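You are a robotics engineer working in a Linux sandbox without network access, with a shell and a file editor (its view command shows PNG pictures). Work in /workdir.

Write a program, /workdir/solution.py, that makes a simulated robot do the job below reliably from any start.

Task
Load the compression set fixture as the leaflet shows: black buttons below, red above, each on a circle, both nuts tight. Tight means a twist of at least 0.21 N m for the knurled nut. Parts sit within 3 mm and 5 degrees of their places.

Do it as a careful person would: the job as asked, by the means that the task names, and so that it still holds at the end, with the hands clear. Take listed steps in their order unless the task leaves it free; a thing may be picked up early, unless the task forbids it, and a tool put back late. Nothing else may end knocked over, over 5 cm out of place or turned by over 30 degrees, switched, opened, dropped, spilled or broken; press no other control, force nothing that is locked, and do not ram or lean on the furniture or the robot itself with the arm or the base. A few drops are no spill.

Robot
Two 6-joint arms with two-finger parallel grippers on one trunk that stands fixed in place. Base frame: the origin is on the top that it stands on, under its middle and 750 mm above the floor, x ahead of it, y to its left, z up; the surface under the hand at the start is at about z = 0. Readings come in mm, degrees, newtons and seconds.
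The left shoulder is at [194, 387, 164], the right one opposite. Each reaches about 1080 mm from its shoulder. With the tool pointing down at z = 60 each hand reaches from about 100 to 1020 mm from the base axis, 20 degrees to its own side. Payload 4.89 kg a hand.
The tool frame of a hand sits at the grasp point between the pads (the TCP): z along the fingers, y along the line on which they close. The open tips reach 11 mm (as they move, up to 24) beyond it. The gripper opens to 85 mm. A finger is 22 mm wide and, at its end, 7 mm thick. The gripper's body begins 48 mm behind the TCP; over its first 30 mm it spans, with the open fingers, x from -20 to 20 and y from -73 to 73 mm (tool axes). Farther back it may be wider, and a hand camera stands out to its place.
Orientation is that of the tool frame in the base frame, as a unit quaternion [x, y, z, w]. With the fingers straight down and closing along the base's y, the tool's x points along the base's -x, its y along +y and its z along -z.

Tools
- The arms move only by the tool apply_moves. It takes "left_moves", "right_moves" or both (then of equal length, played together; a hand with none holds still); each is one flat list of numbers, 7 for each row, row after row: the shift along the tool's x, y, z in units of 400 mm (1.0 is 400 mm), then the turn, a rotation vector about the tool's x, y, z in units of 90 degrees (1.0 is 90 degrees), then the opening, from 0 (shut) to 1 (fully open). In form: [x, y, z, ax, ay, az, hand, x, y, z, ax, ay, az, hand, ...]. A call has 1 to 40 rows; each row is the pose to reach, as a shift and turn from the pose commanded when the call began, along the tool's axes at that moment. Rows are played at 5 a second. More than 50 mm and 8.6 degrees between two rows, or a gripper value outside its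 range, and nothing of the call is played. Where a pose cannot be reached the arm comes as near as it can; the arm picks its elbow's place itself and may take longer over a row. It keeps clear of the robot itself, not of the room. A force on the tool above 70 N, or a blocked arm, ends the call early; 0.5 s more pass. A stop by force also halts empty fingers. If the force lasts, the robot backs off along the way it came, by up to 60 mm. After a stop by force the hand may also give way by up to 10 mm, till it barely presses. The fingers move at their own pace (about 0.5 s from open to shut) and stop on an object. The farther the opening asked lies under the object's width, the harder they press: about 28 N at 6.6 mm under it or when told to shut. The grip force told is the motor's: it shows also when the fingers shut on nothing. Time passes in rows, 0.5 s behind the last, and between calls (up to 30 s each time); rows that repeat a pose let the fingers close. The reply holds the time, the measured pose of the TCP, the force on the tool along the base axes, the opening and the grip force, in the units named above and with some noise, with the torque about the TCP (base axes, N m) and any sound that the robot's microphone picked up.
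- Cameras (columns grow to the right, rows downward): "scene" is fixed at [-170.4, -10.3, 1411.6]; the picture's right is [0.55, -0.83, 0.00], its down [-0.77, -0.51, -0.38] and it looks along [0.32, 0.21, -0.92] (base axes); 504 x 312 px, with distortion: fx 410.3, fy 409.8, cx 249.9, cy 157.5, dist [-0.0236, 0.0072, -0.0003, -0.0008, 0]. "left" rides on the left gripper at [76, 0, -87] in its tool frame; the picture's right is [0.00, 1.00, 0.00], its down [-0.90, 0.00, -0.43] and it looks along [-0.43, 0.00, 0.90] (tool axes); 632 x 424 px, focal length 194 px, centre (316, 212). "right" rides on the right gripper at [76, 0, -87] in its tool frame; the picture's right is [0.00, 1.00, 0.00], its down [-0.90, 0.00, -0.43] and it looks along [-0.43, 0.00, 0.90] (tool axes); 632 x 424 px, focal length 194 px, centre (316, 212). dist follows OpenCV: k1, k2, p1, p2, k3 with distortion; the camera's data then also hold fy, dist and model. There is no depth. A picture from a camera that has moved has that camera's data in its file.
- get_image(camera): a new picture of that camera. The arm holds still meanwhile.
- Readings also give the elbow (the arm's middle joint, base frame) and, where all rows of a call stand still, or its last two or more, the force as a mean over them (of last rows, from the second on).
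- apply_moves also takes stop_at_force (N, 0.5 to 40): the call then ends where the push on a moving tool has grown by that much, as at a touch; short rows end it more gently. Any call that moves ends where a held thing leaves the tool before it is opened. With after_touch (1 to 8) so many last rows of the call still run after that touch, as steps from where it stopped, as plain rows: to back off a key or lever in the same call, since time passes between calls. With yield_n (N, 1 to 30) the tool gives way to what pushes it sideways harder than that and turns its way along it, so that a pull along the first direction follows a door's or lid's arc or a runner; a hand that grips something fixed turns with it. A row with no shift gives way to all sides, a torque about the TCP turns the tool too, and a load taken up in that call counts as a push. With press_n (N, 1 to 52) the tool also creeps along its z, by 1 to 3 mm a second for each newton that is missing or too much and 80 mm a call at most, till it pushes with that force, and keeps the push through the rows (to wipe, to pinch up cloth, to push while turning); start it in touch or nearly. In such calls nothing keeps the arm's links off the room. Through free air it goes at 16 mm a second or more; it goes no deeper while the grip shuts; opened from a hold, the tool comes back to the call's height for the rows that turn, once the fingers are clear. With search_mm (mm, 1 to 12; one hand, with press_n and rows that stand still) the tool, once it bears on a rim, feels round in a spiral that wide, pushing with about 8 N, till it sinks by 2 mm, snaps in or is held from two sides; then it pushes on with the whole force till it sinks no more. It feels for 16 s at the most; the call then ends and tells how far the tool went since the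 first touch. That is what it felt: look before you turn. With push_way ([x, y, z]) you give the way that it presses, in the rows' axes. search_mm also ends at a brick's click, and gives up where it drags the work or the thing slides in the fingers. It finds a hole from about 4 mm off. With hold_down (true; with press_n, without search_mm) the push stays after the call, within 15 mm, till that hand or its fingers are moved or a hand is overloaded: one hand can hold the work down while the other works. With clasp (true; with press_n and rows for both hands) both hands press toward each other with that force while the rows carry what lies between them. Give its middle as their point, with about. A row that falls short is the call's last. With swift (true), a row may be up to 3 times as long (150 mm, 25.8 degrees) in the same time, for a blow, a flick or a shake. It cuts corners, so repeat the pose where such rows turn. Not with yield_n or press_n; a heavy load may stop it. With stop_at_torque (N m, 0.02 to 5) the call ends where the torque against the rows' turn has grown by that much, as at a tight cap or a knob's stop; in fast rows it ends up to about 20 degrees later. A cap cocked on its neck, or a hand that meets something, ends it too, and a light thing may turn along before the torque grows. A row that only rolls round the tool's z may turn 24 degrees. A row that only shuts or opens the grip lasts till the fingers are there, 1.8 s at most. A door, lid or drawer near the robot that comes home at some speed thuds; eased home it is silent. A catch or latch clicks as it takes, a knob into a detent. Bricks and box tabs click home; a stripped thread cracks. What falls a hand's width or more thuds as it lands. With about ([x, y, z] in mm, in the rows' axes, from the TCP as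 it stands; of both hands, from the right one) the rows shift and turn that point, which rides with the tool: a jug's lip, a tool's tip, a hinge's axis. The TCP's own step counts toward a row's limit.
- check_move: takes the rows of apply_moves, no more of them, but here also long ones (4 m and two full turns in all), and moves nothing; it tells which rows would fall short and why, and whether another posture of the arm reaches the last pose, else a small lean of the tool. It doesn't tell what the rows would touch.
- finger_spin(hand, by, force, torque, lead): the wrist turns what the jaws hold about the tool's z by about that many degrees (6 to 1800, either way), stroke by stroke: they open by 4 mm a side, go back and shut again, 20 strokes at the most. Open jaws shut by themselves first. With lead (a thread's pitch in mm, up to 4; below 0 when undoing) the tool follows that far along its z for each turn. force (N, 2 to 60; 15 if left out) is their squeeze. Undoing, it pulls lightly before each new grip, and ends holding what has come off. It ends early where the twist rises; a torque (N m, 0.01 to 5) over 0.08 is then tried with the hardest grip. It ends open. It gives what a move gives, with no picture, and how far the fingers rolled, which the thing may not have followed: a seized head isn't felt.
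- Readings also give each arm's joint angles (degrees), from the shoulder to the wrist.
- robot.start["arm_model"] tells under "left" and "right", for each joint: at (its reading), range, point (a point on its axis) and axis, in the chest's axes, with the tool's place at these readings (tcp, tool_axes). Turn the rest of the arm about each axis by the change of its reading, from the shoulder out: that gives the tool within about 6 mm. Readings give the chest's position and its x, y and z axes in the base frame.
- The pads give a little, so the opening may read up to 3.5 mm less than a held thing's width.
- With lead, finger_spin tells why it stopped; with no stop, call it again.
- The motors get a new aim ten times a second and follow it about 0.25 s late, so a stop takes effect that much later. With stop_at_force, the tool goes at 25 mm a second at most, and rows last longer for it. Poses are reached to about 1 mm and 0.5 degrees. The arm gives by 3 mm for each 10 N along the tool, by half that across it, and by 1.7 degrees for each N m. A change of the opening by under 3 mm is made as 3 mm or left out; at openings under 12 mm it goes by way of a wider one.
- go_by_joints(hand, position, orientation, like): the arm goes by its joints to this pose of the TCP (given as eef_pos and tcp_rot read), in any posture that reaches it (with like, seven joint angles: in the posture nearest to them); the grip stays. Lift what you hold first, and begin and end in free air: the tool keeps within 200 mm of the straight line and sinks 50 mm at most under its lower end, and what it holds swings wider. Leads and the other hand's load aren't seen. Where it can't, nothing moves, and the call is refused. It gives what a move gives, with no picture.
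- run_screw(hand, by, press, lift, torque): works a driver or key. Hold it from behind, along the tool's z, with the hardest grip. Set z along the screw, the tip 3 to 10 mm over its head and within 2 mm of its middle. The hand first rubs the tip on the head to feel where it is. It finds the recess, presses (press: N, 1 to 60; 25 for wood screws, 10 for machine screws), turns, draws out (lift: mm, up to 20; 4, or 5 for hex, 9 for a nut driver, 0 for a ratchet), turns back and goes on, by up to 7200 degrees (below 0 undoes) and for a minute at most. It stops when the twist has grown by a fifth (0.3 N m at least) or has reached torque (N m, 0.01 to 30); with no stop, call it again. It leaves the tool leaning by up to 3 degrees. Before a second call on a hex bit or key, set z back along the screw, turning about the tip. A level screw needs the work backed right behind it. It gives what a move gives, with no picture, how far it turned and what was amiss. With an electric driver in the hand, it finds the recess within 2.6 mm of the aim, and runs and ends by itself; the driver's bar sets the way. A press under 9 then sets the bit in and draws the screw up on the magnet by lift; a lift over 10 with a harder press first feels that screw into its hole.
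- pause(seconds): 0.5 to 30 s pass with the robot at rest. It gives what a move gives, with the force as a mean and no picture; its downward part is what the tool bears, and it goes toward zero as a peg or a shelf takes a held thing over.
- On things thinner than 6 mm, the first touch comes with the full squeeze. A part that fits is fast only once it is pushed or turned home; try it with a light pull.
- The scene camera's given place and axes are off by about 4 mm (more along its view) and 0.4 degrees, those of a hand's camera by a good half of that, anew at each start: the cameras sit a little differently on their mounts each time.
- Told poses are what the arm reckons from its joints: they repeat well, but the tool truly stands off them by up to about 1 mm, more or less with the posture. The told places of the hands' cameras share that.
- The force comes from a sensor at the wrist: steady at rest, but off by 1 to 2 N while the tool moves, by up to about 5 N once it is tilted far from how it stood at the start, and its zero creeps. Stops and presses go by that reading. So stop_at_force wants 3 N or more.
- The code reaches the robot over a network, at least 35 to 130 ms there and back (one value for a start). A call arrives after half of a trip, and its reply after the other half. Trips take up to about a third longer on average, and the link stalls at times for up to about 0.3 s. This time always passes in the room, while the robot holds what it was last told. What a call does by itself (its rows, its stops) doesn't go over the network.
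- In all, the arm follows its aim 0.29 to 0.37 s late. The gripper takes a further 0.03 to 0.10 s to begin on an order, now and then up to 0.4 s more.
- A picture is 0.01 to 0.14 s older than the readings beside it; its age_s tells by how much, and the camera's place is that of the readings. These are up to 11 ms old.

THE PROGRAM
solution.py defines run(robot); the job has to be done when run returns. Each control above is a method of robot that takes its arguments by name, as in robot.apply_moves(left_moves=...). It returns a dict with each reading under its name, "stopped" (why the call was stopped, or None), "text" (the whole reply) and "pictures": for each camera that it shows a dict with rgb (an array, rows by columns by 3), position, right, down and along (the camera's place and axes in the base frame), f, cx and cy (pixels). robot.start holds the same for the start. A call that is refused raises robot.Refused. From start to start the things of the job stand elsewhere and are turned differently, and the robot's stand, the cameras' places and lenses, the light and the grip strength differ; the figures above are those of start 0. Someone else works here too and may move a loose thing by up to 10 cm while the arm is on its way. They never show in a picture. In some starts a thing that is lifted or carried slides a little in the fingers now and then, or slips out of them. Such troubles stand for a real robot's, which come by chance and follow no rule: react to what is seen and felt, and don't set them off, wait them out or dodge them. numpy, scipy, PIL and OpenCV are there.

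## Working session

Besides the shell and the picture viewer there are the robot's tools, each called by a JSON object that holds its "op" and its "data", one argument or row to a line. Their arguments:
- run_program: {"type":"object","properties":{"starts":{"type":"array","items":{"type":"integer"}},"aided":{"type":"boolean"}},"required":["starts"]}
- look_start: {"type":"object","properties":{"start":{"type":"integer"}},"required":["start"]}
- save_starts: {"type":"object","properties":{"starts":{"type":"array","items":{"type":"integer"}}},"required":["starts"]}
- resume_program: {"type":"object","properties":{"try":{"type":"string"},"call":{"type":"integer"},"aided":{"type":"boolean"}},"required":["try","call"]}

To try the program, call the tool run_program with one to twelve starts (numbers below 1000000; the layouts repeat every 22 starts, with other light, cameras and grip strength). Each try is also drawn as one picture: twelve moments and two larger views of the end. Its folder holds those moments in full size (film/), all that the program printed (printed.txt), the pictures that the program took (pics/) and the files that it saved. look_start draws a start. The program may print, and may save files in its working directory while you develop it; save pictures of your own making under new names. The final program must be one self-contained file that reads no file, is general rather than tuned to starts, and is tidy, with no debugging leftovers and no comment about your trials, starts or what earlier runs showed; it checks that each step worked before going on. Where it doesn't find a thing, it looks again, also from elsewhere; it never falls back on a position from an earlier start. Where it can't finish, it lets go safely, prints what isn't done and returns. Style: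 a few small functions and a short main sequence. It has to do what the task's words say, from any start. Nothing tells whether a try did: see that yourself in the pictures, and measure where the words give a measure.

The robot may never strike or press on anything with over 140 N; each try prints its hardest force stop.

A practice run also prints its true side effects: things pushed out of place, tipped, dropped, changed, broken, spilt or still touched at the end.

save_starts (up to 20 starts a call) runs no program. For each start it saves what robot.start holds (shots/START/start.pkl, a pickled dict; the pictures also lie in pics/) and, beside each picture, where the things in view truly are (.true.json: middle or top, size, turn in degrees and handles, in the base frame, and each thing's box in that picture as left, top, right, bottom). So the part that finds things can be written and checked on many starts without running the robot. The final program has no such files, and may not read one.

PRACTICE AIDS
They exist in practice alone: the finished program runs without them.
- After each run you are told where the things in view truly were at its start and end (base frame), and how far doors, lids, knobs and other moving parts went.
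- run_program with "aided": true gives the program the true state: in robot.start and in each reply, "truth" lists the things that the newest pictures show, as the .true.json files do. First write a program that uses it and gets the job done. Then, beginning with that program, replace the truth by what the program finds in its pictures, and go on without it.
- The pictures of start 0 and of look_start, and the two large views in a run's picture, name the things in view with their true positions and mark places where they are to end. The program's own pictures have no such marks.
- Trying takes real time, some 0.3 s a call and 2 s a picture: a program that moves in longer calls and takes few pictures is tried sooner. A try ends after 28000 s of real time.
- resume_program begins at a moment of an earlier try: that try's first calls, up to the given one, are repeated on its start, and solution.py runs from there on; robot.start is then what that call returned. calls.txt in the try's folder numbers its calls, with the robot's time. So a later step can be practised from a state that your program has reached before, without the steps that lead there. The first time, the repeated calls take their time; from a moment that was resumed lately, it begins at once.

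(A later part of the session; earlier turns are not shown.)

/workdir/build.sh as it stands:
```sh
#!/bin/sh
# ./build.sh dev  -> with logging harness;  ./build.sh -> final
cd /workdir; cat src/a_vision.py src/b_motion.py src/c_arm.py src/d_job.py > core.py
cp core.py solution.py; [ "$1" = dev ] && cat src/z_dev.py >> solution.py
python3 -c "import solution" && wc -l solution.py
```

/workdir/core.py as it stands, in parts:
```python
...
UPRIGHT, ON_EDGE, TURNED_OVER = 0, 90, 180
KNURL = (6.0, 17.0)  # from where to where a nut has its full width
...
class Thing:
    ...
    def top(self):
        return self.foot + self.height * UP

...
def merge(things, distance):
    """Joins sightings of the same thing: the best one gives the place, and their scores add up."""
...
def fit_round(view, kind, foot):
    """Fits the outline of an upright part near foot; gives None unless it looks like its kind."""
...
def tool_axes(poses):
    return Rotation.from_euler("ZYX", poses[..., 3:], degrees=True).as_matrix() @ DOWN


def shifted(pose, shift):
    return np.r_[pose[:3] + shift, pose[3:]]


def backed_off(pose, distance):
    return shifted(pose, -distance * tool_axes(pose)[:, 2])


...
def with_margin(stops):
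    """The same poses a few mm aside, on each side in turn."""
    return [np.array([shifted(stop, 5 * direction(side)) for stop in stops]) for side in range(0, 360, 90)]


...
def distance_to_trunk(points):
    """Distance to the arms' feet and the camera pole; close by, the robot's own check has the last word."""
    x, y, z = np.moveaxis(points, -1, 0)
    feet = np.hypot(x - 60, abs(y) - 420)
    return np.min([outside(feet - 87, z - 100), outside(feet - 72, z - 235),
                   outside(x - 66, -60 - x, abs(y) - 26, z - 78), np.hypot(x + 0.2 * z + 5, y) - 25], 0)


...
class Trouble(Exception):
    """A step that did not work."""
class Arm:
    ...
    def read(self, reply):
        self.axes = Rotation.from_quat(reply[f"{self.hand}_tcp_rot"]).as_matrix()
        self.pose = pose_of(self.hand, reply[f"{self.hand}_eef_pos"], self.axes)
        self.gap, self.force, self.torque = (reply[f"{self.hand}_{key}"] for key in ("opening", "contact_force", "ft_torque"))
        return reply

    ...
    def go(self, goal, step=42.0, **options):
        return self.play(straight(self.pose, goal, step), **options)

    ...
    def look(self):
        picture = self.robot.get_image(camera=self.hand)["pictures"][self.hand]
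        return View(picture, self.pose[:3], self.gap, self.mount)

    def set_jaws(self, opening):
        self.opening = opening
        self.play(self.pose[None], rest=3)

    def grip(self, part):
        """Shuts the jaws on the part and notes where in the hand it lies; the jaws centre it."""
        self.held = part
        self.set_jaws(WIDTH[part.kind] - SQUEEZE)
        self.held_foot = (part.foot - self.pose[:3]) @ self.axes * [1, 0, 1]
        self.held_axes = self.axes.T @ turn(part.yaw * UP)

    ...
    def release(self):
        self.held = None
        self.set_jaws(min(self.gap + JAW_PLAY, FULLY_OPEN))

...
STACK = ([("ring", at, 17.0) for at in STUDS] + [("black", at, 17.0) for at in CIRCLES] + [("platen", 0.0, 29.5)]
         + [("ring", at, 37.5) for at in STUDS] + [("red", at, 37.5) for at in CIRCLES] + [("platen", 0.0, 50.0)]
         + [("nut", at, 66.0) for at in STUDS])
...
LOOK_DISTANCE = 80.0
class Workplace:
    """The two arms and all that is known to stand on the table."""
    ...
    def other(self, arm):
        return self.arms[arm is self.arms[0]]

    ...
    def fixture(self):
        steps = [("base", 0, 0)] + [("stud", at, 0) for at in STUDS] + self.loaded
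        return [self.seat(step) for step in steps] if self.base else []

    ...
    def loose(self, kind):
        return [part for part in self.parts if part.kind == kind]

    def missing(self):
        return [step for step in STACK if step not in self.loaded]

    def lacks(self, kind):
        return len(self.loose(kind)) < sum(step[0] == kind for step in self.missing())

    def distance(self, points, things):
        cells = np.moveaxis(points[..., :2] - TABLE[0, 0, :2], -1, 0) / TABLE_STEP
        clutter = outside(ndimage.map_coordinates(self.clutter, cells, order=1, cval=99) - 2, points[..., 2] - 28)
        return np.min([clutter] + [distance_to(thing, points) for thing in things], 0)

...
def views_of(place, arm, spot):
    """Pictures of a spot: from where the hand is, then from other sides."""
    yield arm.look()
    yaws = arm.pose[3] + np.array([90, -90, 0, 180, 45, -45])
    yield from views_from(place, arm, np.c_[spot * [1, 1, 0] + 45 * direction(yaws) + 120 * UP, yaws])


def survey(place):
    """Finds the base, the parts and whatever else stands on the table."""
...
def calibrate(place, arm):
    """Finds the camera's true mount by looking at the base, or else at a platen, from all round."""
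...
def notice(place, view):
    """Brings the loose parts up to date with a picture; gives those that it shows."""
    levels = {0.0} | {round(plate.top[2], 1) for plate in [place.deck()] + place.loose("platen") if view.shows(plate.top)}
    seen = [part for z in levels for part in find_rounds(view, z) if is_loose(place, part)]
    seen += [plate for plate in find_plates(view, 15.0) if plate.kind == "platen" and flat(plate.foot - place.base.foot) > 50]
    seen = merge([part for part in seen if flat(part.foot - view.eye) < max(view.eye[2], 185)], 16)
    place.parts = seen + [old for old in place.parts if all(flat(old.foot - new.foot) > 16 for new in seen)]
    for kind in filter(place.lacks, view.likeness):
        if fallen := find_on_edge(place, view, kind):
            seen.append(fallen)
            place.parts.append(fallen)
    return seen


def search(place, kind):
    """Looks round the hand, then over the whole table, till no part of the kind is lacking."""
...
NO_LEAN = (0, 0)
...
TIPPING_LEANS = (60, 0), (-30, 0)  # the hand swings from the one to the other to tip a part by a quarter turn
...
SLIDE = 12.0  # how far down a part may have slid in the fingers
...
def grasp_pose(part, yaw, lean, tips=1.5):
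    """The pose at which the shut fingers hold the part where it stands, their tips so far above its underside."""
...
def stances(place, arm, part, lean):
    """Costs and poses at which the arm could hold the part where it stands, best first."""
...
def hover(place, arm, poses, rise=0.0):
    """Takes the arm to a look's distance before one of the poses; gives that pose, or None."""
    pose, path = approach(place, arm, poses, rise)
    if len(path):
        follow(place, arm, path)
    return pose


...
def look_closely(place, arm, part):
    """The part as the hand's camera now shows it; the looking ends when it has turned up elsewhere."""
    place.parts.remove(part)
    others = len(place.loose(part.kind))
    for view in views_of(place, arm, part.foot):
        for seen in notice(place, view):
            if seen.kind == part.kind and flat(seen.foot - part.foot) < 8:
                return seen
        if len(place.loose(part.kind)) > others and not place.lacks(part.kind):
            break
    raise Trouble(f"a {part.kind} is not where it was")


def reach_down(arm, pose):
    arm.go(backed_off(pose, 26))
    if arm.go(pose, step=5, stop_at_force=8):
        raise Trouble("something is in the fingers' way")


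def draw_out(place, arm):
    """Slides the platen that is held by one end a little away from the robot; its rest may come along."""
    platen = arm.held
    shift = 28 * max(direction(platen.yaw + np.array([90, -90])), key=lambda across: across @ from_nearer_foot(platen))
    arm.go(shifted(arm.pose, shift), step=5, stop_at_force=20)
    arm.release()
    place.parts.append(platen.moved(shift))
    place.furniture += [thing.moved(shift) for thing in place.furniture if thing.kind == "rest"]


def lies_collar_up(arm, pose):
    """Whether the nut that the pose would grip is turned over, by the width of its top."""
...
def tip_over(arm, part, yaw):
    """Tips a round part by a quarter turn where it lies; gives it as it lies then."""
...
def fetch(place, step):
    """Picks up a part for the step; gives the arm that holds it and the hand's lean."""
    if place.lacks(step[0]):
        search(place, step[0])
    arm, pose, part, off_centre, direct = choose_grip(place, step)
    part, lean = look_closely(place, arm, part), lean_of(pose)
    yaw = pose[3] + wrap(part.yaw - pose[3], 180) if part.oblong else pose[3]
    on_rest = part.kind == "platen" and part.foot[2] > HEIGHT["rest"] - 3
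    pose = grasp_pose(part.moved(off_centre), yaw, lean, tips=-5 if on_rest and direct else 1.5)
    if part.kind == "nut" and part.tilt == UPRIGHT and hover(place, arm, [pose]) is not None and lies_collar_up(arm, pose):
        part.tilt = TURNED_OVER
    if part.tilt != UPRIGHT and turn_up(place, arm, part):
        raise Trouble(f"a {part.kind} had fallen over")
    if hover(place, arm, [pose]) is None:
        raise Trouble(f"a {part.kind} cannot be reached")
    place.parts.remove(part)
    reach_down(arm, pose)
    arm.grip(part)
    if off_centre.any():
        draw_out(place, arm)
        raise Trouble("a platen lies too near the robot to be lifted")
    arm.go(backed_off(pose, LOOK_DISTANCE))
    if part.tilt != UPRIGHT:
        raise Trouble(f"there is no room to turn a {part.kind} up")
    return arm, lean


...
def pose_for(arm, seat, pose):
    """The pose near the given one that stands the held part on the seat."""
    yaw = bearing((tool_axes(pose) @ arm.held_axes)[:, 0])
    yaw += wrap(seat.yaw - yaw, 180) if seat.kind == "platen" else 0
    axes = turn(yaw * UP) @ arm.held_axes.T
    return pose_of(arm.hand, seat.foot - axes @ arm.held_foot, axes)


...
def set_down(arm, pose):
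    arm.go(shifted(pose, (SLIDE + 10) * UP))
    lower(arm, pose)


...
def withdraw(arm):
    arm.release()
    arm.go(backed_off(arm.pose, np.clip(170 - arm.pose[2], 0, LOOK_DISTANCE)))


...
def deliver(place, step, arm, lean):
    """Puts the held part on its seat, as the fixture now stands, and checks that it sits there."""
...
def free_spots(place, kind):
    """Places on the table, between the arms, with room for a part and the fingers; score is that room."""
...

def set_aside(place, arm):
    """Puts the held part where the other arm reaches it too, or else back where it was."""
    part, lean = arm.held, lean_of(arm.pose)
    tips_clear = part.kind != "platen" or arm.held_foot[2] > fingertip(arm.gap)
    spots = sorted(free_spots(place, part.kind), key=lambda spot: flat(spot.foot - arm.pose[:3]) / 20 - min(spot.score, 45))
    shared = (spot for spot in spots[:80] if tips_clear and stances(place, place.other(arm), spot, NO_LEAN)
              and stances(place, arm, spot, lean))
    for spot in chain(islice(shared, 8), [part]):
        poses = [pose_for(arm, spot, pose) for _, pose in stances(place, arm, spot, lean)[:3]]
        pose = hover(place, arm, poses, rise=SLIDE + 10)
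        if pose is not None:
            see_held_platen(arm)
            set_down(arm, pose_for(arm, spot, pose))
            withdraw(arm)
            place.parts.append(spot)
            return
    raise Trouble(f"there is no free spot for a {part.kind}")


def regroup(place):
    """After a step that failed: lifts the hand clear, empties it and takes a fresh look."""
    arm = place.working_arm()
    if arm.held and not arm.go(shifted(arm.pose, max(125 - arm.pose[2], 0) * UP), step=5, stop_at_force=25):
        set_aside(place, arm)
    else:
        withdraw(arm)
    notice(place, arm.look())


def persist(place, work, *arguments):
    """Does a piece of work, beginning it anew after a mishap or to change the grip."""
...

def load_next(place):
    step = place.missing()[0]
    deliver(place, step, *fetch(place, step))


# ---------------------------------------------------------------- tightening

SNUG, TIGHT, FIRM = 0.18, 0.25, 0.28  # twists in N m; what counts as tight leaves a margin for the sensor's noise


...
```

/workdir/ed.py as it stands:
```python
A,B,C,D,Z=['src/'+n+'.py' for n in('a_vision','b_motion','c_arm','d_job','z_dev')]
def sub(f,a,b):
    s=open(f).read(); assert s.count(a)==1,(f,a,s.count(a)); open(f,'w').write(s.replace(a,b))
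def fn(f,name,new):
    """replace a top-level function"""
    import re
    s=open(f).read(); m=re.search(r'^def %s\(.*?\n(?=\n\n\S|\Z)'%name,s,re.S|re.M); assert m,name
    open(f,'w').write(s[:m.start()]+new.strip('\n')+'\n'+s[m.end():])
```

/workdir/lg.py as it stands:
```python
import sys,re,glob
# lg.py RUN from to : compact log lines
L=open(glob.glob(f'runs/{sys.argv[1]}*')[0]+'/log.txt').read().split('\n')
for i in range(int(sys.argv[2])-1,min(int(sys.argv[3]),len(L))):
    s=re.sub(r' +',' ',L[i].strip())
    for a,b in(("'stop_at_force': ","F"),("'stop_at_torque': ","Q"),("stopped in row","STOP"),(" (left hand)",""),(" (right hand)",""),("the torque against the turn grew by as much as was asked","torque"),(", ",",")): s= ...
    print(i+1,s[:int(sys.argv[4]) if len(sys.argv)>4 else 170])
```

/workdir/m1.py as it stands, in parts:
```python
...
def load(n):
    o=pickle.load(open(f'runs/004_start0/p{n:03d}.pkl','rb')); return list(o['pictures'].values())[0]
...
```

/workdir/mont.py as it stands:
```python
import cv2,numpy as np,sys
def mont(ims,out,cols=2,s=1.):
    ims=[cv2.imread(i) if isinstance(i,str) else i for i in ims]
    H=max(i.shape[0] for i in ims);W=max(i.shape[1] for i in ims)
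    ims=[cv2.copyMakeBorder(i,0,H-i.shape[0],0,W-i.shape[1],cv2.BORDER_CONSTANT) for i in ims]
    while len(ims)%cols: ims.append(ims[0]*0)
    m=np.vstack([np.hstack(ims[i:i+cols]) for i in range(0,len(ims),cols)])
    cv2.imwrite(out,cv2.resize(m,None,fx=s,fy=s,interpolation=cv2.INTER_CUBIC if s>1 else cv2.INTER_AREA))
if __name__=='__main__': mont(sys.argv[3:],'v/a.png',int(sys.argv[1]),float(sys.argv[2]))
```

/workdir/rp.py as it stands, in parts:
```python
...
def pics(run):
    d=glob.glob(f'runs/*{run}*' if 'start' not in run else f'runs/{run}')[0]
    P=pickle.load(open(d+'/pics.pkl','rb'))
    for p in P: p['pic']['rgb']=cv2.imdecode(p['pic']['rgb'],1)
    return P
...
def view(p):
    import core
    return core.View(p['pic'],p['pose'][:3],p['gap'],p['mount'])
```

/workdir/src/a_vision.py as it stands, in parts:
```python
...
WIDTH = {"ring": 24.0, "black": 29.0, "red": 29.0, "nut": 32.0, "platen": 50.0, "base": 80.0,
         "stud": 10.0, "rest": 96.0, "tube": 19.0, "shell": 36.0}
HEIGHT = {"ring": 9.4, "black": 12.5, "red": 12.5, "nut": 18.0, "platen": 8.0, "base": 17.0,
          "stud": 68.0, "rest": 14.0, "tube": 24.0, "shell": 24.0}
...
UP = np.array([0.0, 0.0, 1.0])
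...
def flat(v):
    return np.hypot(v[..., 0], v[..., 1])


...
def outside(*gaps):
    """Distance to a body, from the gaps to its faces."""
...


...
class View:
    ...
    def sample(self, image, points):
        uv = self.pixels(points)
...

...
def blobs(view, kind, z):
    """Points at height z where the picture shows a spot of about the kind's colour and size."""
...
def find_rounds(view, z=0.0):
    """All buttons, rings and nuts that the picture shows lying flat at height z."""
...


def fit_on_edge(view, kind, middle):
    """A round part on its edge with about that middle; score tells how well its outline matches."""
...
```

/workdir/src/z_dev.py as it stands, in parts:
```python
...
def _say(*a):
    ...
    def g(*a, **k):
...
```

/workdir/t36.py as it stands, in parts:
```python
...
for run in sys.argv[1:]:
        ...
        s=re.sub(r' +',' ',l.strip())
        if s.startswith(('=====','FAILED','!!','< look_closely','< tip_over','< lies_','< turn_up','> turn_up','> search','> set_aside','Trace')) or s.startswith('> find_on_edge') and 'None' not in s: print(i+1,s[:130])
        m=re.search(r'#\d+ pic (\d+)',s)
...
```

```bash
cd /workdir && python3 lg.py 039_start0 68 92 150; echo ...;  python3 lg.py 039_start0 112 133 150; echo ...; python3 lg.py 039_start0 219 226 220; python3 lg.py 039_start0 709 733 150; echo; python3 lg.py 039_start5 536 554 150;  python3 lg.py 039_start5 687 712 150
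```

```text
68 < look_closely nut[401.99 239.77 0. ]y0.0
69 > hover left ([406.21 224. 22.76 -75. 60. 0. ])
70 #75 t116 l17 [424.1,157.1,63.3] [-75.2 59.9 0.1] F [2.2,-0.3,0.7] T [-0.22,0.2,0.35] w 43.6 0.1
71 < hover [406.21 224. 22.76 -75. 60. 0. ]
72 > tip_over left nut[401.99 239.77 0. ]y0.0T180s0.37 -75.00
73 #80 t118 l4 [411.7,202.3,35.9] [-74.7 59.8 0.1] F [2.7,-0.5,-0.1] T [-0.11,0.26,0.39] w 43.6 0.1
74 #81 t121 l8 {F8} [406.4,224.2,23.3] [-75.5 60.3 -0.4] F [2.1,-1.0,0.1] T [-0.1,0.21,0.31] w 43.6 0.0
75 #82 t122 l4 [406.4,224.2,23.3] [-75.5 60.3 -0.4] F [2.2,-0.8,0.0] T [-0.12,0.23,0.34] w 31.6 27.2
76 #83 t123 l1 [406.1,224.6,48.2] [-75.2 59.8 -0. ] F [1.8,-0.5,-1.3] T [-0.08,0.21,0.29] w 31.6 27.4
77 #84 t127 l15 [398.1,253.1,52.2] [-74.9 -29.9 0.3] F [-1.3,-0.4,-0.7] T [0.15,-0.19,0.07] w 31.6 27.2
78 #85 t130 l15 {F5} [398.5,253.0,31.7] [-74.9 -29.9 0.3] F [-2.0,0.0,0.5] T [0.09,-0.27,0.1] w 31.6 27.0 STOP 13: force; the commanded pose now lies on 
79 #86 t132 l4 [398.5,253.0,31.6] [-74.9 -29.9 0.3] F [-1.4,-0.1,-0.2] T [0.12,-0.23,0.08] w 42.8 0.1
80 #87 t133 l1 [394.8,265.9,54.2] [-74.9 -30. 0.3] F [-1.4,-0.7,-0.7] T [0.14,-0.21,0.09] w 42.8 0.1
81 < tip_over nut[401.99 239.77 0. ]y-75.0T90s0.37
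82 > tip_over left nut[401.99 239.77 0. ]y-75.0T90s0.37 -75.00
83 #88 t137 l15 [412.2,202.1,43.5] [-76. 60.1 -0.8] F [2.4,-0.3,0.2] T [-0.15,0.23,0.36] w 42.8 0.1
84 #89 t139 l8 {F8} [405.9,224.1,30.5] [-74.8 59.9 0.1] F [1.7,-0.4,0.2] T [-0.16,0.17,0.26] w 42.8 0.0
85 #90 t141 l4 [406.0,223.9,30.8] [-74.9 60.2 0. ] F [1.8,-0.2,4.5] T [-0.11,0.21,0.29] w 31.6 27.1
86 #91 t142 l1 [406.0,224.8,54.9] [-74.9 59.7 0.3] F [2.1,-0.8,-0.8] T [-0.1,0.21,0.3] w 31.6 27.2
87 #92 t146 l15 [398.5,253.9,44.7] [-75.1 -29.7 -0.1] F [-1.5,-0.7,-0.5] T [0.21,-0.21,0.08] w 31.6 27.2
88 #93 t149 l14 {F5} [398.5,253.8,27.8] [-74.7 -30. 0. ] F [-1.8,-0.1,0.7] T [0.09,-0.3,0.11] w 31.6 27.2 STOP 11: force; the commanded pose now lies on 
89 #94 t151 l4 [398.5,253.8,27.7] [-74.7 -30. 0. ] F [-2.1,0.1,0.1] T [0.09,-0.28,0.12] w 42.4 0.1
90 #95 t152 l1 [394.7,266.9,50.1] [-74.7 -30.2 -0. ] F [-2.1,0.2,-0.5] T [0.05,-0.31,0.1] w 42.4 0.1
91 < tip_over nut[401.99 239.77 0. ]y-75.0
92 #96 t154 l4 [394.7,266.9,50.1] [-74.7 -30.2 -0. ] F [-2.2,0.1,-0.4] T [0.05,-0.33,0.11] w 53.5 0.1
...
112 < look_closely nut[400.33 240.63 0. ]y0.0
113 > hover left ([400.33 240.63 24.97 -45. 0. 0. ]) -> [400.33 240.63 24.97 -45. 0. 0. ]
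114 > lies_collar_up left [400.33 240.63 24.97 -45. 0. 0. ]
115 #114 t180 l4 [401.4,241.0,63.3] [-45.3 0.1 -0. ] F [-0.1,-0.2,0.3] T [0.02,0.0,0.01] w 43.6 0.0
116 #115 t183 l8 {F8} [399.9,240.0,36.9] [-44.7 0.1 -0. ] F [0.5,0.0,0.3] T [0.0,0.07,0.0] w 43.6 0.1
117 #116 t184 l4 [399.7,239.9,36.9] [-44.7 0.1 0.2] F [0.6,0.2,0.7] T [-0.04,0.08,-0.01] w 20.4 16.6
118 #117 t186 l4 [399.7,239.8,36.9] [-44.7 0.1 0.2] F [0.5,0.2,0.3] T [-0.02,0.08,-0.01] w 43.2 0.1
119 #118 t188 l4 [400.6,241.3,104.4] [-45.1 -0.1 -0.1] F [0.3,0.0,-0.7] T [-0.01,0.04,-0.02] w 43.2 0.0
120 < lies_collar_up True
121 > turn_up left nut[400.33 240.63 0. ]y0.0T180s0.34
122 > hover left ([404.55 224.86 22.76 -75. 60. 0. ])
123 #120 t192 l16 [422.6,158.3,63.1] [-75. 59.9 -0.2] F [1.8,-0.5,0.0] T [-0.11,0.2,0.3] w 43.2 0.1
124 < hover [404.55 224.86 22.76 -75. 60. 0. ]
125 > tip_over left nut[400.33 240.63 0. ]y0.0T180s0.34 -75.00
126 #125 t194 l4 [410.2,203.0,35.9] [-74.8 60.1 0.6] F [2.7,-0.4,0.3] T [-0.16,0.24,0.42] w 43.2 0.1
127 #126 t197 l8 {F8} [404.6,224.9,23.7] [-75. 60. -0.4] F [2.5,-0.5,0.2] T [-0.14,0.22,0.38] w 43.2 0.2
128 #127 t198 l4 [404.5,224.8,23.7] [-75.1 60. -0.5] F [2.5,-0.7,0.4] T [-0.13,0.22,0.38] w 31.2 27.6
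129 #128 t199 l1 [404.3,224.7,48.3] [-75.6 60. -0.4] F [2.1,-0.1,-1.7] T [-0.04,0.26,0.33] w 31.2 27.6
130 #129 t203 l15 [396.9,254.7,52.3] [-75. -30.2 0.2] F [-1.8,-0.4,-0.1] T [0.15,-0.24,0.1] w 23.6 0.0 STOP 14: the held thing left the tool
131 !! TROUBLE a nut did not stay in the hand
132 > regroup
133 #130 t205 l4 [397.0,254.9,52.5] [-75. -30.2 0.2] F [-1.9,-0.6,0.4] T [0.2,-0.27,0.12] w 34.8 0.0
...
219 > turn_up left black[466.02 -18.64 0. ]y90.0T90s0.97
220 > hover left ([466.02 -35.16 22.87 -90. 60. 0. ])
221 #187 check left hand would fall (row 9: the arm would meet the other arm; short by 4.0 mm and 3.0 degrees; another posture
222 #188 check left hand would fall (row 13: the arm would meet the other arm; short by 29.0 mm and 0.0 degrees; another postu
223 #189 check left hand would fall (row 8: the arm would meet the other arm; short by 0.0 mm and 6.0 degrees; another posture
224 < hover None
225 < turn_up False
226 > hover left ([466.02 -18.64 25.19 -90. 0. 0. ]) -> [466.02 -18.64 25.19 -90. 0. 0. ]
709 ===== nut 90
710 > reaches nut[290.25 169.31 66. ]y90.2 right (12.00,0.00) -> True
711 > hover right list8
712 #476 t771 r9 [419.9,129.5,105.5] [30.2 12. -0.1] F [-0.5,0.3,-0.2] T [-0.02,-0.07,0.01] w 43.6 0.1
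713 < hover [405.66 120.99 26.74 30. 12. 0. ]
714 > look_closely right nut[404.1 120.09 0. ]y0.0
715 #477 pic 74
716 > find_on_edge black -> black[404.95 120.33 0. ]y30.0T90s0.98
717 #479 t776 r18 [381.5,158.9,119.7] [120.3 -0.1 0.1] F [-0.3,0.0,-0.5] T [0.02,-0.06,0.01] w 43.6 0.0
718 #480 pic 75
719 #482 t781 r16 [409.8,114.7,125.1] [16.1 -0.3 0.2] F [-0.3,0.2,-0.8] T [-0.01,-0.05,0.0] w 43.6 0.1
720 #483 t784 r15 [426.2,80.9,120.1] [-59.3 -0. -0.3] F [-0.2,0.1,-0.5] T [0.01,-0.02,0.01] w 43.6 0.0
721 #484 pic 76
722 #486 t790 r18 [443.6,142.6,119.7] [29.7 0.2 -0.2] F [-0.5,0.0,-0.5] T [0.03,-0.08,0.02] w 43.6 0.1
723 #487 pic 77
724 #489 t794 r16 [397.9,117.2,124.9] [133.9 -0.1 -0.3] F [0.1,0.0,-0.4] T [0.04,0.02,0.0] w 43.6 0.0
725 #490 t798 r15 [364.6,97.1,120.2] [-149.7 -0. 0.1] F [-0.2,0.7,-0.6] T [-0.07,-0.02,0.0] w 43.6 0.0
726 #491 pic 78
727 #493 t802 r13 [395.1,138.1,124.8] [129.3 0.3 0. ] F [-0.2,-0.3,-0.6] T [0.06,-0.04,0.0] w 43.6 0.1
728 #494 t806 r12 [415.5,162.6,120.1] [75. 0. 0.] F [-0.4,-0.3,-0.4] T [0.07,-0.07,0.02] w 43.6 0.0
729 #495 pic 79
730 #497 t811 r18 [448.1,109.3,119.7] [-14.7 0.2 0.1] F [-0.2,-0.1,-0.4] T [0.03,-0.03,0.01] w 43.6 0.1
731 #498 pic 80
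732 !! TROUBLE a nut is not where it was
733 FAILED a nut is not where it was

536 < look_closely nut[390.65 509.2 0. ]y0.0
537 > hover left ([390.65 509.2 24.97 0. 0. 0. ]) -> [390.65 509.2 24.97 0. 0. 0. ]
538 > lies_collar_up left [390.65 509.2 24.97 0. 0. 0. ]
539 #433 t651 l4 [391.2,509.1,63.6] [ 0.1 0. -0.2] F [-0.3,-1.2,0.4] T [0.18,-0.03,-0.01] w 43.1 0.0
540 #434 t653 l8 {F8} [390.9,509.2,37.3] [ 0.1 -0. 0.3] F [-0.2,-0.9,0.4] T [0.15,-0.03,0.0] w 43.1 0.1
541 #435 t655 l4 [390.9,509.2,37.3] [ 0.1 -0. 0.3] F [-0.6,-0.8,0.4] T [0.09,-0.09,-0.02] w 20.8 18.4
542 #436 t657 l4 [390.9,509.2,37.2] [ 0.1 -0. 0.3] F [-0.8,-0.8,0.3] T [0.12,-0.11,-0.02] w 43.1 0.2
543 #437 t658 l4 [389.6,509.3,104.5] [ 0.1 -0.1 -0.1] F [-1.0,-1.8,-0.9] T [0.27,-0.14,-0.02] w 43.1 0.0
544 < lies_collar_up True
545 > turn_up left nut[390.65 509.2 0. ]y0.0T180s0.35
546 > hover left ([379.11 520.75 22.76 135. 60. 0. ])
547 #439 t662 l14 [356.4,548.2,124.9] [79.6 35.4 -0.1] F [-0.7,-1.0,1.0] T [0.2,-0.09,0.05] w 43.1 0.1
548 #440 t666 l14 [330.6,568.6,63.3] [135. 59.8 -0.1] F [-0.3,1.7,0.6] T [-0.06,-0.01,-0.13] w 43.1 0.0
549 < hover [379.11 520.75 22.76 135. 60. 0. ]
550 > tip_over left nut[390.65 509.2 0. ]y0.0T180s0.35 135.00
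551 #445 t667 l4 [362.9,537.4,36.4] [134.7 60.3 -0.2] F [-0.3,2.3,0.6] T [-0.08,0.01,-0.17] w 43.1 0.0
552 #446 t669 l8 {F8} [376.5,523.2,25.6] [135.1 59.8 0.2] F [0.6,1.2,1.8] T [0.03,0.06,-0.18] w 43.1 0.0 STOP 7: force; the commanded pose now lies on the
553 !! TROUBLE something is in the fingers' way
554 > regroup
687 < look_closely red[254.92 297.81 0. ]y0.0
688 > hover right ([240.62 289.55 22.87 210. 60. 0. ])
689 #536 check right hand would fal (row 27: the arm would meet the robot's body; short by 14.0 mm and 0.0 degrees; another po
690 #537 check right hand would fal (row 27: the arm would meet the robot's body; short by 14.0 mm and 0.0 degrees; another po
691 #538 check right hand would fal (row 27: the arm would meet the robot's body; short by 14.0 mm and 0.0 degrees; another po
692 < hover None
693 > hover right ([238.97 293.54 22.87 195. 60. 0. ])
694 #539 check right hand would fal (row 30: the arm would meet the robot's body; short by 28.0 mm and 0.0 degrees; no clear p
695 #540 check right hand would fal (row 30: the arm would meet the robot's body; short by 28.0 mm and 0.0 degrees; no clear p
696 #541 check right hand would fal (row 24: the arm would meet the robot's body; short by 39.0 mm and 0.0 degrees; no clear p
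697 < hover None
698 > tip_over right red[254.92 297.81 0. ]y0.0T180s0.40 195.00
699 #542 t823 r15 [234.7,293.1,68.8] [111.2 32.1 0.1] F [-1.0,0.3,-0.5] T [0.02,-0.08,0.05] w 40.0 0.1
700 #543 t824 r15 [234.5,293.1,68.9] [112.2 31.9 0.1] F [-0.9,0.4,0.2] T [0.03,-0.05,0.03] w 40.0 0.0 right hand out of reach,approached as far as the arm
701 #544 t825 r15 {F8} [234.4,293.2,67.6] [113.7 32.6 0. ] F [-1.4,0.5,-0.3] T [0.0,-0.13,0.06] w 40.0 0.1 right hand out of reach,approached as far as th
702 #545 t827 r4 [234.3,293.2,67.6] [113.7 32.6 0. ] F [-1.1,0.5,-0.5] T [-0.01,-0.11,0.04] w 20.8 0.0
703 !! TROUBLE a red did not stay in the hand
704 FAILED a red did not stay in the hand
705 > regroup
706 #546 t828 r4 [234.3,293.2,67.5] [113.7 32.6 0. ] F [-0.9,0.5,-0.6] T [-0.01,-0.08,0.03] w 31.9 0.1
707 #547 t829 r4 [233.6,294.7,71.0] [113.7 32.6 0. ] F [-1.5,-0.1,-0.4] T [0.09,-0.16,0.1] w 31.9 0.2 right hand out of reach,approached as far as the arm
708 #548 pic 73
709 > find_on_edge red -> red[248.7 295.76 0. ]y25.0T90s0.87
710 < regroup None
711 
```

```bash
cd /workdir
cat > t37.py <<'EOF'
from rp import *; import core; from core import *
from multiprocessing import Pool
def match(view,kind,middle,axis):
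    window = np.moveaxis(np.mgrid[-34:35, -34:35, 0:1], 0, -1)[:, :, 0]
    plan = view.sample(view.likeness[kind], middle + window).astype(np.float32)
    sight = (middle - view.eye) / np.linalg.norm(middle - view.eye)
    rays = window[8:-8, 8:-8] + np.linspace(-24, 24, 25)[:, None, None, None] * sight
    miss = outside(abs(rays@axis) - HEIGHT[kind] / 2, np.linalg.norm(np.cross(rays,axis),axis=-1) - WIDTH[kind] / 2).min(0)
    return cv2.matchTemplate(plan, np.clip(0.3 - miss / 2, 0, 1).astype(np.float32), cv2.TM_CCOEFF_NORMED).max()
def job(a):
    run,i=a; p=PP[run][i]; v=view(p); o=[]
    if not p['truth'] or p['held']: return o
    R=find_rounds(v)
    for kind in('ring','black','red','nut'):
        for s in blobs(v,kind,WIDTH[kind]/2):
            if flat(s-v.eye)>v.eye[2]: continue
            t=min(p['truth'],key=lambda t:flat(np.array(t['centre'])-s)); d=flat(np.array(t['centre'])-s)
            f=fit_on_edge(v,kind,s)
            if f.score<.8: continue
            up=max(match(v,k,s,UP) for k in v.likeness if v.likeness[k] is v.likeness[kind])
            o.append((run,i,kind,t['name'] if d<16 else 'other',t['tilt'] if d<16 else 0,round(float(f.score),3),round(float(up),3),[r.kind for r in R if flat(r.foot-f.foot)<12],s[:2].round()))
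    return o
PP={r:pics(r) for r in('039_start0','039_start5')}
with Pool(2) as pool: O=sum(pool.map(job,[(r,i) for r in PP for i in range(len(PP[r]))]),[])
pickle.dump(O,open('/tmp/edge.pkl','wb'))
E=[o for o in O if o[4]==90]; U=[o for o in O if o[4]!=90]
print(len(E),len(U))
print('edge, worst margins'); [print(*o) for o in sorted(E,key=lambda o:o[5]-o[6])[:12]]
print('edge with upright fit',[(o[1],o[2],o[7]) for o in E if o[7]])
print('edge score pct',np.percentile([o[5] for o in E],[0,10,50,90]))
print('others, best margins'); [print(*o) for o in sorted([u for u in U if u[5]>.85],key=lambda o:o[6]-o[5])[:25]]
EOF
time python3 t37.py
```

```text
99 649
edge, worst margins
039_start0 68 nut set button 90 0.882 0.953 [] [404. 121.]
039_start0 69 nut set button 90 0.882 0.953 ['nut'] [404. 121.]
039_start5 33 nut set button 90 0.878 0.916 [] [439.  82.]
039_start0 36 nut set button 90 0.875 0.908 [] [467. -18.]
039_start0 37 nut set button 90 0.861 0.892 [] [405. 120.]
039_start0 38 nut set button 90 0.861 0.892 [] [405. 120.]
039_start0 39 nut set button 90 0.864 0.894 [] [405. 122.]
039_start0 46 nut set button 90 0.884 0.911 [] [403. 120.]
039_start0 45 nut set button 90 0.885 0.911 [] [403. 120.]
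039_start0 93 nut set button 90 0.907 0.931 [] [403. 121.]
039_start0 47 nut set button 90 0.888 0.911 [] [403. 120.]
039_start0 92 nut set button 90 0.885 0.906 [] [401. 118.]
edge with upright fit [(69, 'black', ['nut']), (69, 'nut', ['nut'])]
edge score pct [0.835 0.85  0.931 0.982]
others, best margins
039_start0 9 black other 0 0.857 0.509 [] [292. 136.]
039_start5 9 black other 0 0.853 0.512 [] [337. 227.]
039_start5 0 black other 0 0.86 0.528 [] [331. 235.]
039_start0 6 black other 0 0.887 0.558 [] [299. 163.]
039_start5 39 black other 0 0.898 0.576 [] [321. 253.]
039_start0 10 black other 0 0.922 0.602 [] [301. 159.]
039_start5 10 black other 0 0.92 0.606 [] [343. 254.]
039_start5 47 black other 0 0.887 0.58 [] [328. 247.]
039_start5 14 black other 0 0.914 0.609 [] [337. 255.]
039_start0 29 black other 0 0.857 0.553 [] [278. 149.]
039_start0 14 black other 0 0.916 0.613 [] [298. 158.]
039_start0 7 black other 0 0.854 0.559 [] [290. 159.]
039_start0 17 black other 0 0.882 0.599 [] [299. 164.]
039_start5 13 black other 0 0.895 0.613 [] [325. 414.]
039_start0 13 black other 0 0.857 0.589 [] [280. 329.]
039_start0 13 ring other 0 0.855 0.627 [] [261. 494.]
039_start0 3 red other 0 0.851 0.644 [] [659. 368.]
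039_start0 13 ring other 0 0.852 0.655 [] [289. 402.]
039_start5 21 ring other 0 0.896 0.723 [] [358. 576.]
039_start0 7 ring other 0 0.869 0.738 [] [258. 494.]
039_start5 13 black other 0 0.866 0.749 [] [551. 128.]
039_start5 12 ring other 0 0.885 0.785 [] [358. 558.]
039_start5 13 ring other 0 0.866 0.767 [] [360. 559.]
039_start5 19 ring other 0 0.861 0.769 [] [358. 570.]
039_start0 8 ring other 0 0.862 0.788 [] [288. 399.]
real	2m0.784s
user	3m42.804s
sys	0m1.025s
```

```bash
cd /workdir && python3 - <<'EOF'
import pickle,numpy as np
O=pickle.load(open('/tmp/edge.pkl','rb'))
E=[o for o in O if o[4]==90 and not(o[2]=='nut' and o[3]=='set button')]
print('edge n',len(E)); [print(*o) for o in sorted(E,key=lambda o:o[5]-o[6])[:6]]; print(np.percentile([o[5] for o in E],[0,5,10,50]))
print('wrong kind on edge', np.percentile([o[5] for o in O if o[4]==90 and o[2]=='nut' and o[3]=='set button'],[50,90,100]))
U=[o for o in O if o[4]!=90 and o[3]!='other']; print('named upright',len(U)); [print(*o) for o in sorted([u for u in U if u[5]>.88],key=lambda o:o[6]-o[5])[:12]]
print(np.percentile([o[5] for o in U],[50,90,99,100]))
print('others'); [print(*o) for o in sorted([o for o in O if o[3]=='other' and o[5]>o[6]],key=lambda o:-o[5])[:10]]
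EOF
```

```text
edge n 57
039_start0 93 black set button 90 0.918 0.932 [] [406. 121.]
039_start0 82 black set button 90 0.869 0.882 [] [402. 120.]
039_start0 92 black set button 90 0.894 0.905 [] [403. 120.]
039_start0 68 black set button 90 0.968 0.958 [] [404. 121.]
039_start0 69 black set button 90 0.968 0.958 ['nut'] [404. 121.]
039_start0 46 black set button 90 0.953 0.911 [] [405. 120.]
[0.869  0.9132 0.9306 0.972 ]
wrong kind on edge [0.8665 0.885  0.907 ]
named upright 482
039_start0 61 ring spacer ring 0 0.89 0.827 [] [364.  37.]
039_start0 19 nut knurled nut 0 0.972 0.948 ['nut'] [194. 303.]
039_start0 13 nut knurled nut 0 0.963 0.943 ['nut'] [196. 305.]
039_start0 14 nut knurled nut 0 0.962 0.943 ['nut'] [398. 240.]
039_start0 8 nut knurled nut 0 0.963 0.951 ['nut'] [195. 302.]
039_start0 77 nut knurled nut 0 0.962 0.95 ['nut'] [404. 209.]
039_start5 12 nut knurled nut 0 0.953 0.943 ['nut'] [396. 499.]
039_start0 5 nut knurled nut 0 0.956 0.947 ['nut'] [191. 299.]
039_start5 4 nut knurled nut 0 0.952 0.943 ['nut'] [214. 171.]
039_start5 5 nut knurled nut 0 0.962 0.953 ['nut'] [212. 170.]
039_start5 19 nut knurled nut 0 0.955 0.946 ['nut'] [397. 509.]
039_start5 47 nut knurled nut 180 0.936 0.929 ['nut'] [392. 501.]
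[0.896   0.956   0.98219 0.988  ]
others
039_start5 28 nut other 0 0.948 0.944 [] [269. 161.]
039_start0 4 red other 0 0.945 0.943 ['red'] [378. 281.]
039_start5 39 nut other 0 0.945 0.942 ['nut'] [265. 163.]
039_start0 10 black other 0 0.922 0.602 [] [301. 159.]
039_start5 10 black other 0 0.92 0.606 [] [343. 254.]
039_start0 14 black other 0 0.916 0.613 [] [298. 158.]
039_start5 14 black other 0 0.914 0.609 [] [337. 255.]
039_start0 6 black other 0 0.908 0.907 ['black'] [155. -51.]
039_start0 65 black other 0 0.907 0.903 ['black'] [157. -53.]
039_start0 8 black other 0 0.903 0.9 ['black'] [453.  -6.]
```

```bash
cd /workdir && python3 - <<'EOF'
from ed import *
import re
def rm(f,name):
    s=open(f).read(); m=re.search(r'^def %s\(.*?\n\n\n(?=\S)'%name,s,re.S|re.M); assert m,name; open(f,'w').write(s[:m.start()]+s[m.end():])
for n in('tip_over','turn_up','lies_collar_up'): rm(D,n)
sub(D,'''    def missing(self):
''','''    def note(self, seen):
        """Puts parts just seen in the place of what was thought to be there."""
        self.parts = seen + [old for old in self.parts if all(flat(old.foot - new.foot) > 16 for new in seen)]

    def missing(self):
''')
fn(D,'find_on_edge','''
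def find_on_edge(place, view, kind, seen):
    """Parts of the kind that stand on their edges on the table, away from the parts that were seen lying flat."""
    things = seen + place.furniture + place.fixture()
    spots = [spot for spot in blobs(view, kind, WIDTH[kind] / 2) if flat(spot - view.eye) < view.eye[2]
             and min(place.distance(spot[None], things)[0], distance_to_trunk(spot)) > 5]
    return [part for part in (fit_on_edge(view, kind, spot) for spot in spots) if part.score > 0.9]
''')
sub(D,'''    place.parts = seen + [old for old in place.parts if all(flat(old.foot - new.foot) > 16 for new in seen)]
    for kind in filter(place.lacks, view.likeness):
        if fallen := find_on_edge(place, view, kind):
            seen.append(fallen)
            place.parts.append(fallen)
    return seen
''','''    place.note(seen)
    fallen = merge([part for kind in filter(place.lacks, view.likeness) for part in find_on_edge(place, view, kind, seen)], 16)
    place.note(fallen)
    return seen + fallen
''')
sub(D,'''def draw_out(place, arm):
''','''def feel_for_collar(arm, nut, pose):
    """Notes whether the nut that the pose would grip is turned over, by the width of its top."""
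    opening = arm.opening
    reach_down(arm, shifted(pose, 12 * UP))
    arm.set_jaws(WIDTH["nut"] / 2)
    narrow = WIDTH["nut"] / 2 + 2 < arm.gap < WIDTH["nut"] - 4
    arm.set_jaws(opening)
    if narrow:
        arm.go(backed_off(pose, LOOK_DISTANCE))
        knurl_drop = sum(KNURL) - HEIGHT["nut"]
        nut.foot[:2] = (fit_round(arm.look(), "nut", nut.foot - knurl_drop * UP) or nut).foot[:2]
        nut.tilt = TURNED_OVER


def draw_out(place, arm):
''')
sub(D,'''    if part.kind == "nut" and part.tilt == UPRIGHT and hover(place, arm, [pose]) is not None and lies_collar_up(arm, pose):
        part.tilt = TURNED_OVER
    if part.tilt != UPRIGHT and turn_up(place, arm, part):
        raise Trouble(f"a {part.kind} had fallen over")
''','')
sub(D,'''    place.parts.remove(part)
    reach_down(arm, pose)
''','''    place.parts.remove(part)
    if part.kind == "nut" and part.tilt == UPRIGHT:
        feel_for_collar(arm, part, pose)
    reach_down(arm, pose)
''')
sub(D,'''    if part.tilt != UPRIGHT:
        raise Trouble(f"there is no room to turn a {part.kind} up")
    return arm, lean
''','''    return arm, lean
''')
sub(D,'''def set_aside(place, arm):
''','''def spots_for_held(place, arm):
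    spots = free_spots(place, arm.held.kind)
    return sorted(spots, key=lambda spot: flat(spot.foot - arm.pose[:3]) / 20 - min(spot.score, 45))[:80]


def set_aside(place, arm):
''')
sub(D,'''    spots = sorted(free_spots(place, part.kind), key=lambda spot: flat(spot.foot - arm.pose[:3]) / 20 - min(spot.score, 45))
    shared = (spot for spot in spots[:80] if tips_clear and stances(place, place.other(arm), spot, NO_LEAN)
              and stances(place, arm, spot, lean))
''','''    shared = (spot for spot in spots_for_held(place, arm)
              if tips_clear and stances(place, place.other(arm), spot, NO_LEAN) and stances(place, arm, spot, lean))
''')
sub(D,'''def regroup(place):
''','''def tip_over(arm, part):
    """Tips a round part by a quarter turn towards its yaw; gives it as it lies then."""
    tipped, (before, after) = replace(part, tilt=part.tilt - ON_EDGE), TIPPING_LEANS
    pose, swung = grasp_pose(part, part.yaw, before, tips=max(part.height / 2 - 7, 1.5)), np.r_[0, 0, 0, part.yaw, after]
    arm.go(backed_off(arm.pose, 26), rest=0)
    reach_down(arm, pose)
    arm.grip(part)
    middle = arm.held_foot + part.height / 2 * UP @ arm.axes
    swung[:3] = part.foot + tipped.height / 2 * UP - tool_axes(swung) @ middle
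    arm.go(shifted(pose, 25 * UP), rest=0)
    arm.go(shifted(swung, 20 * UP))
    arm.go(shifted(swung, -4 * UP), step=2, stop_at_force=5)
    arm.release()
    return tipped


def tipping_spots(place, arm, leans):
    """The held part at free spots, each with a yaw at which the hand has room in all of the leans."""
    for spot in spots_for_held(place, arm)[::4]:
        costs = [{round(pose[3]): cost for cost, pose in stances(place, arm, spot, lean)} for lean in leans]
        for yaw in sorted(set.intersection(*map(set, costs)), key=lambda yaw: sum(cost[yaw] for cost in costs))[:2]:
            yield replace(arm.held, foot=spot.foot, yaw=yaw)


def turn_up(place, arm, lean):
    """Takes the held part, which had fallen over, to a free spot and tips it there till it is upright."""
    leans = (lean, *TIPPING_LEANS)
    for part in tipping_spots(place, arm, leans):
        poses = [grasp_pose(part, part.yaw, lean) for lean in leans]
        pose = hover(place, arm, [pose_for(arm, part, poses[0])], rise=SLIDE + 10)
        if pose is not None and all(map(arm.can_follow, with_margin(poses))):
            set_down(arm, pose)
            arm.release()
            while part.tilt != UPRIGHT:
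                part = tip_over(arm, part)
            place.parts.append(part)
            return


def regroup(place):
''')
fn(D,'load_next','''
def load_next(place):
    step = place.missing()[0]
    arm, lean = fetch(place, step)
    if arm.held.tilt != UPRIGHT:
        turn_up(place, arm, lean)
        raise Trouble(f"a {step[0]} had fallen over")
    deliver(place, step, arm, lean)
''')
sub(Z,"lies_collar_up","feel_for_collar")
EOF
cat > exp_g.py <<'EOF'

# experiment: tip parts over on purpose, then let the normal flow right them
def spoil(place, kind, tilt):
    step = [s for s in STACK if s[0] == kind][0]
    arm, lean = persist(place, fetch, step)
    arm.held.tilt = tilt
    n = len(place.parts)
    turn_up(place, arm, lean)
    assert len(place.parts) == n + 1
    part = place.parts.pop()
    withdraw(arm)
    for v in islice(views_of(place, arm, part.foot), 3): pass
    return part, step

def right(place, step, foot):
    others = [p for p in place.loose(step[0])]
    def work(place):
        if place.lacks(step[0]): search(place, step[0])
        for p in place.loose(step[0]):
            if not any(flat(p.foot - o.foot) < 10 for o in others): place.only = p
        arm, lean = fetch(place, step)
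        if arm.held.tilt != UPRIGHT:
            turn_up(place, arm, lean)
            raise Trouble("had fallen over")
        return arm
    arm = persist(place, work)
    set_aside(place, arm); arm.look(); place.only = None

_grips = grips
def grips(place, step):
    return [g for g in _grips(place, step) if getattr(place, 'only', None) in (None, g[3])]

def run(robot):
    place = Workplace(robot)
    survey(place)
    for arm in reversed(place.arms):
        calibrate(place, arm)
    for kind, tilt in (("nut", 180), ("nut", 90), ("black", 90), ("ring", 90), ("red", 180), ("nut", 90)):
        try:
            _say('=====', kind, tilt)
            part, step = spoil(place, kind, tilt)
            right(place, step, part.foot)
        except Trouble as e:
            _say('FAILED', e); place.only = None; regroup(place)
EOF
sed -i "s/'< lies_','< turn_up',/'< feel_for','< turn_up',/; s/and 'None' not in s/and '-> ()' not in s/" t36.py
./build.sh dev && cat core.py exp_g.py src/z_dev.py > solution.py && python3 -c "import solution"
```

```text
1498 solution.py
```

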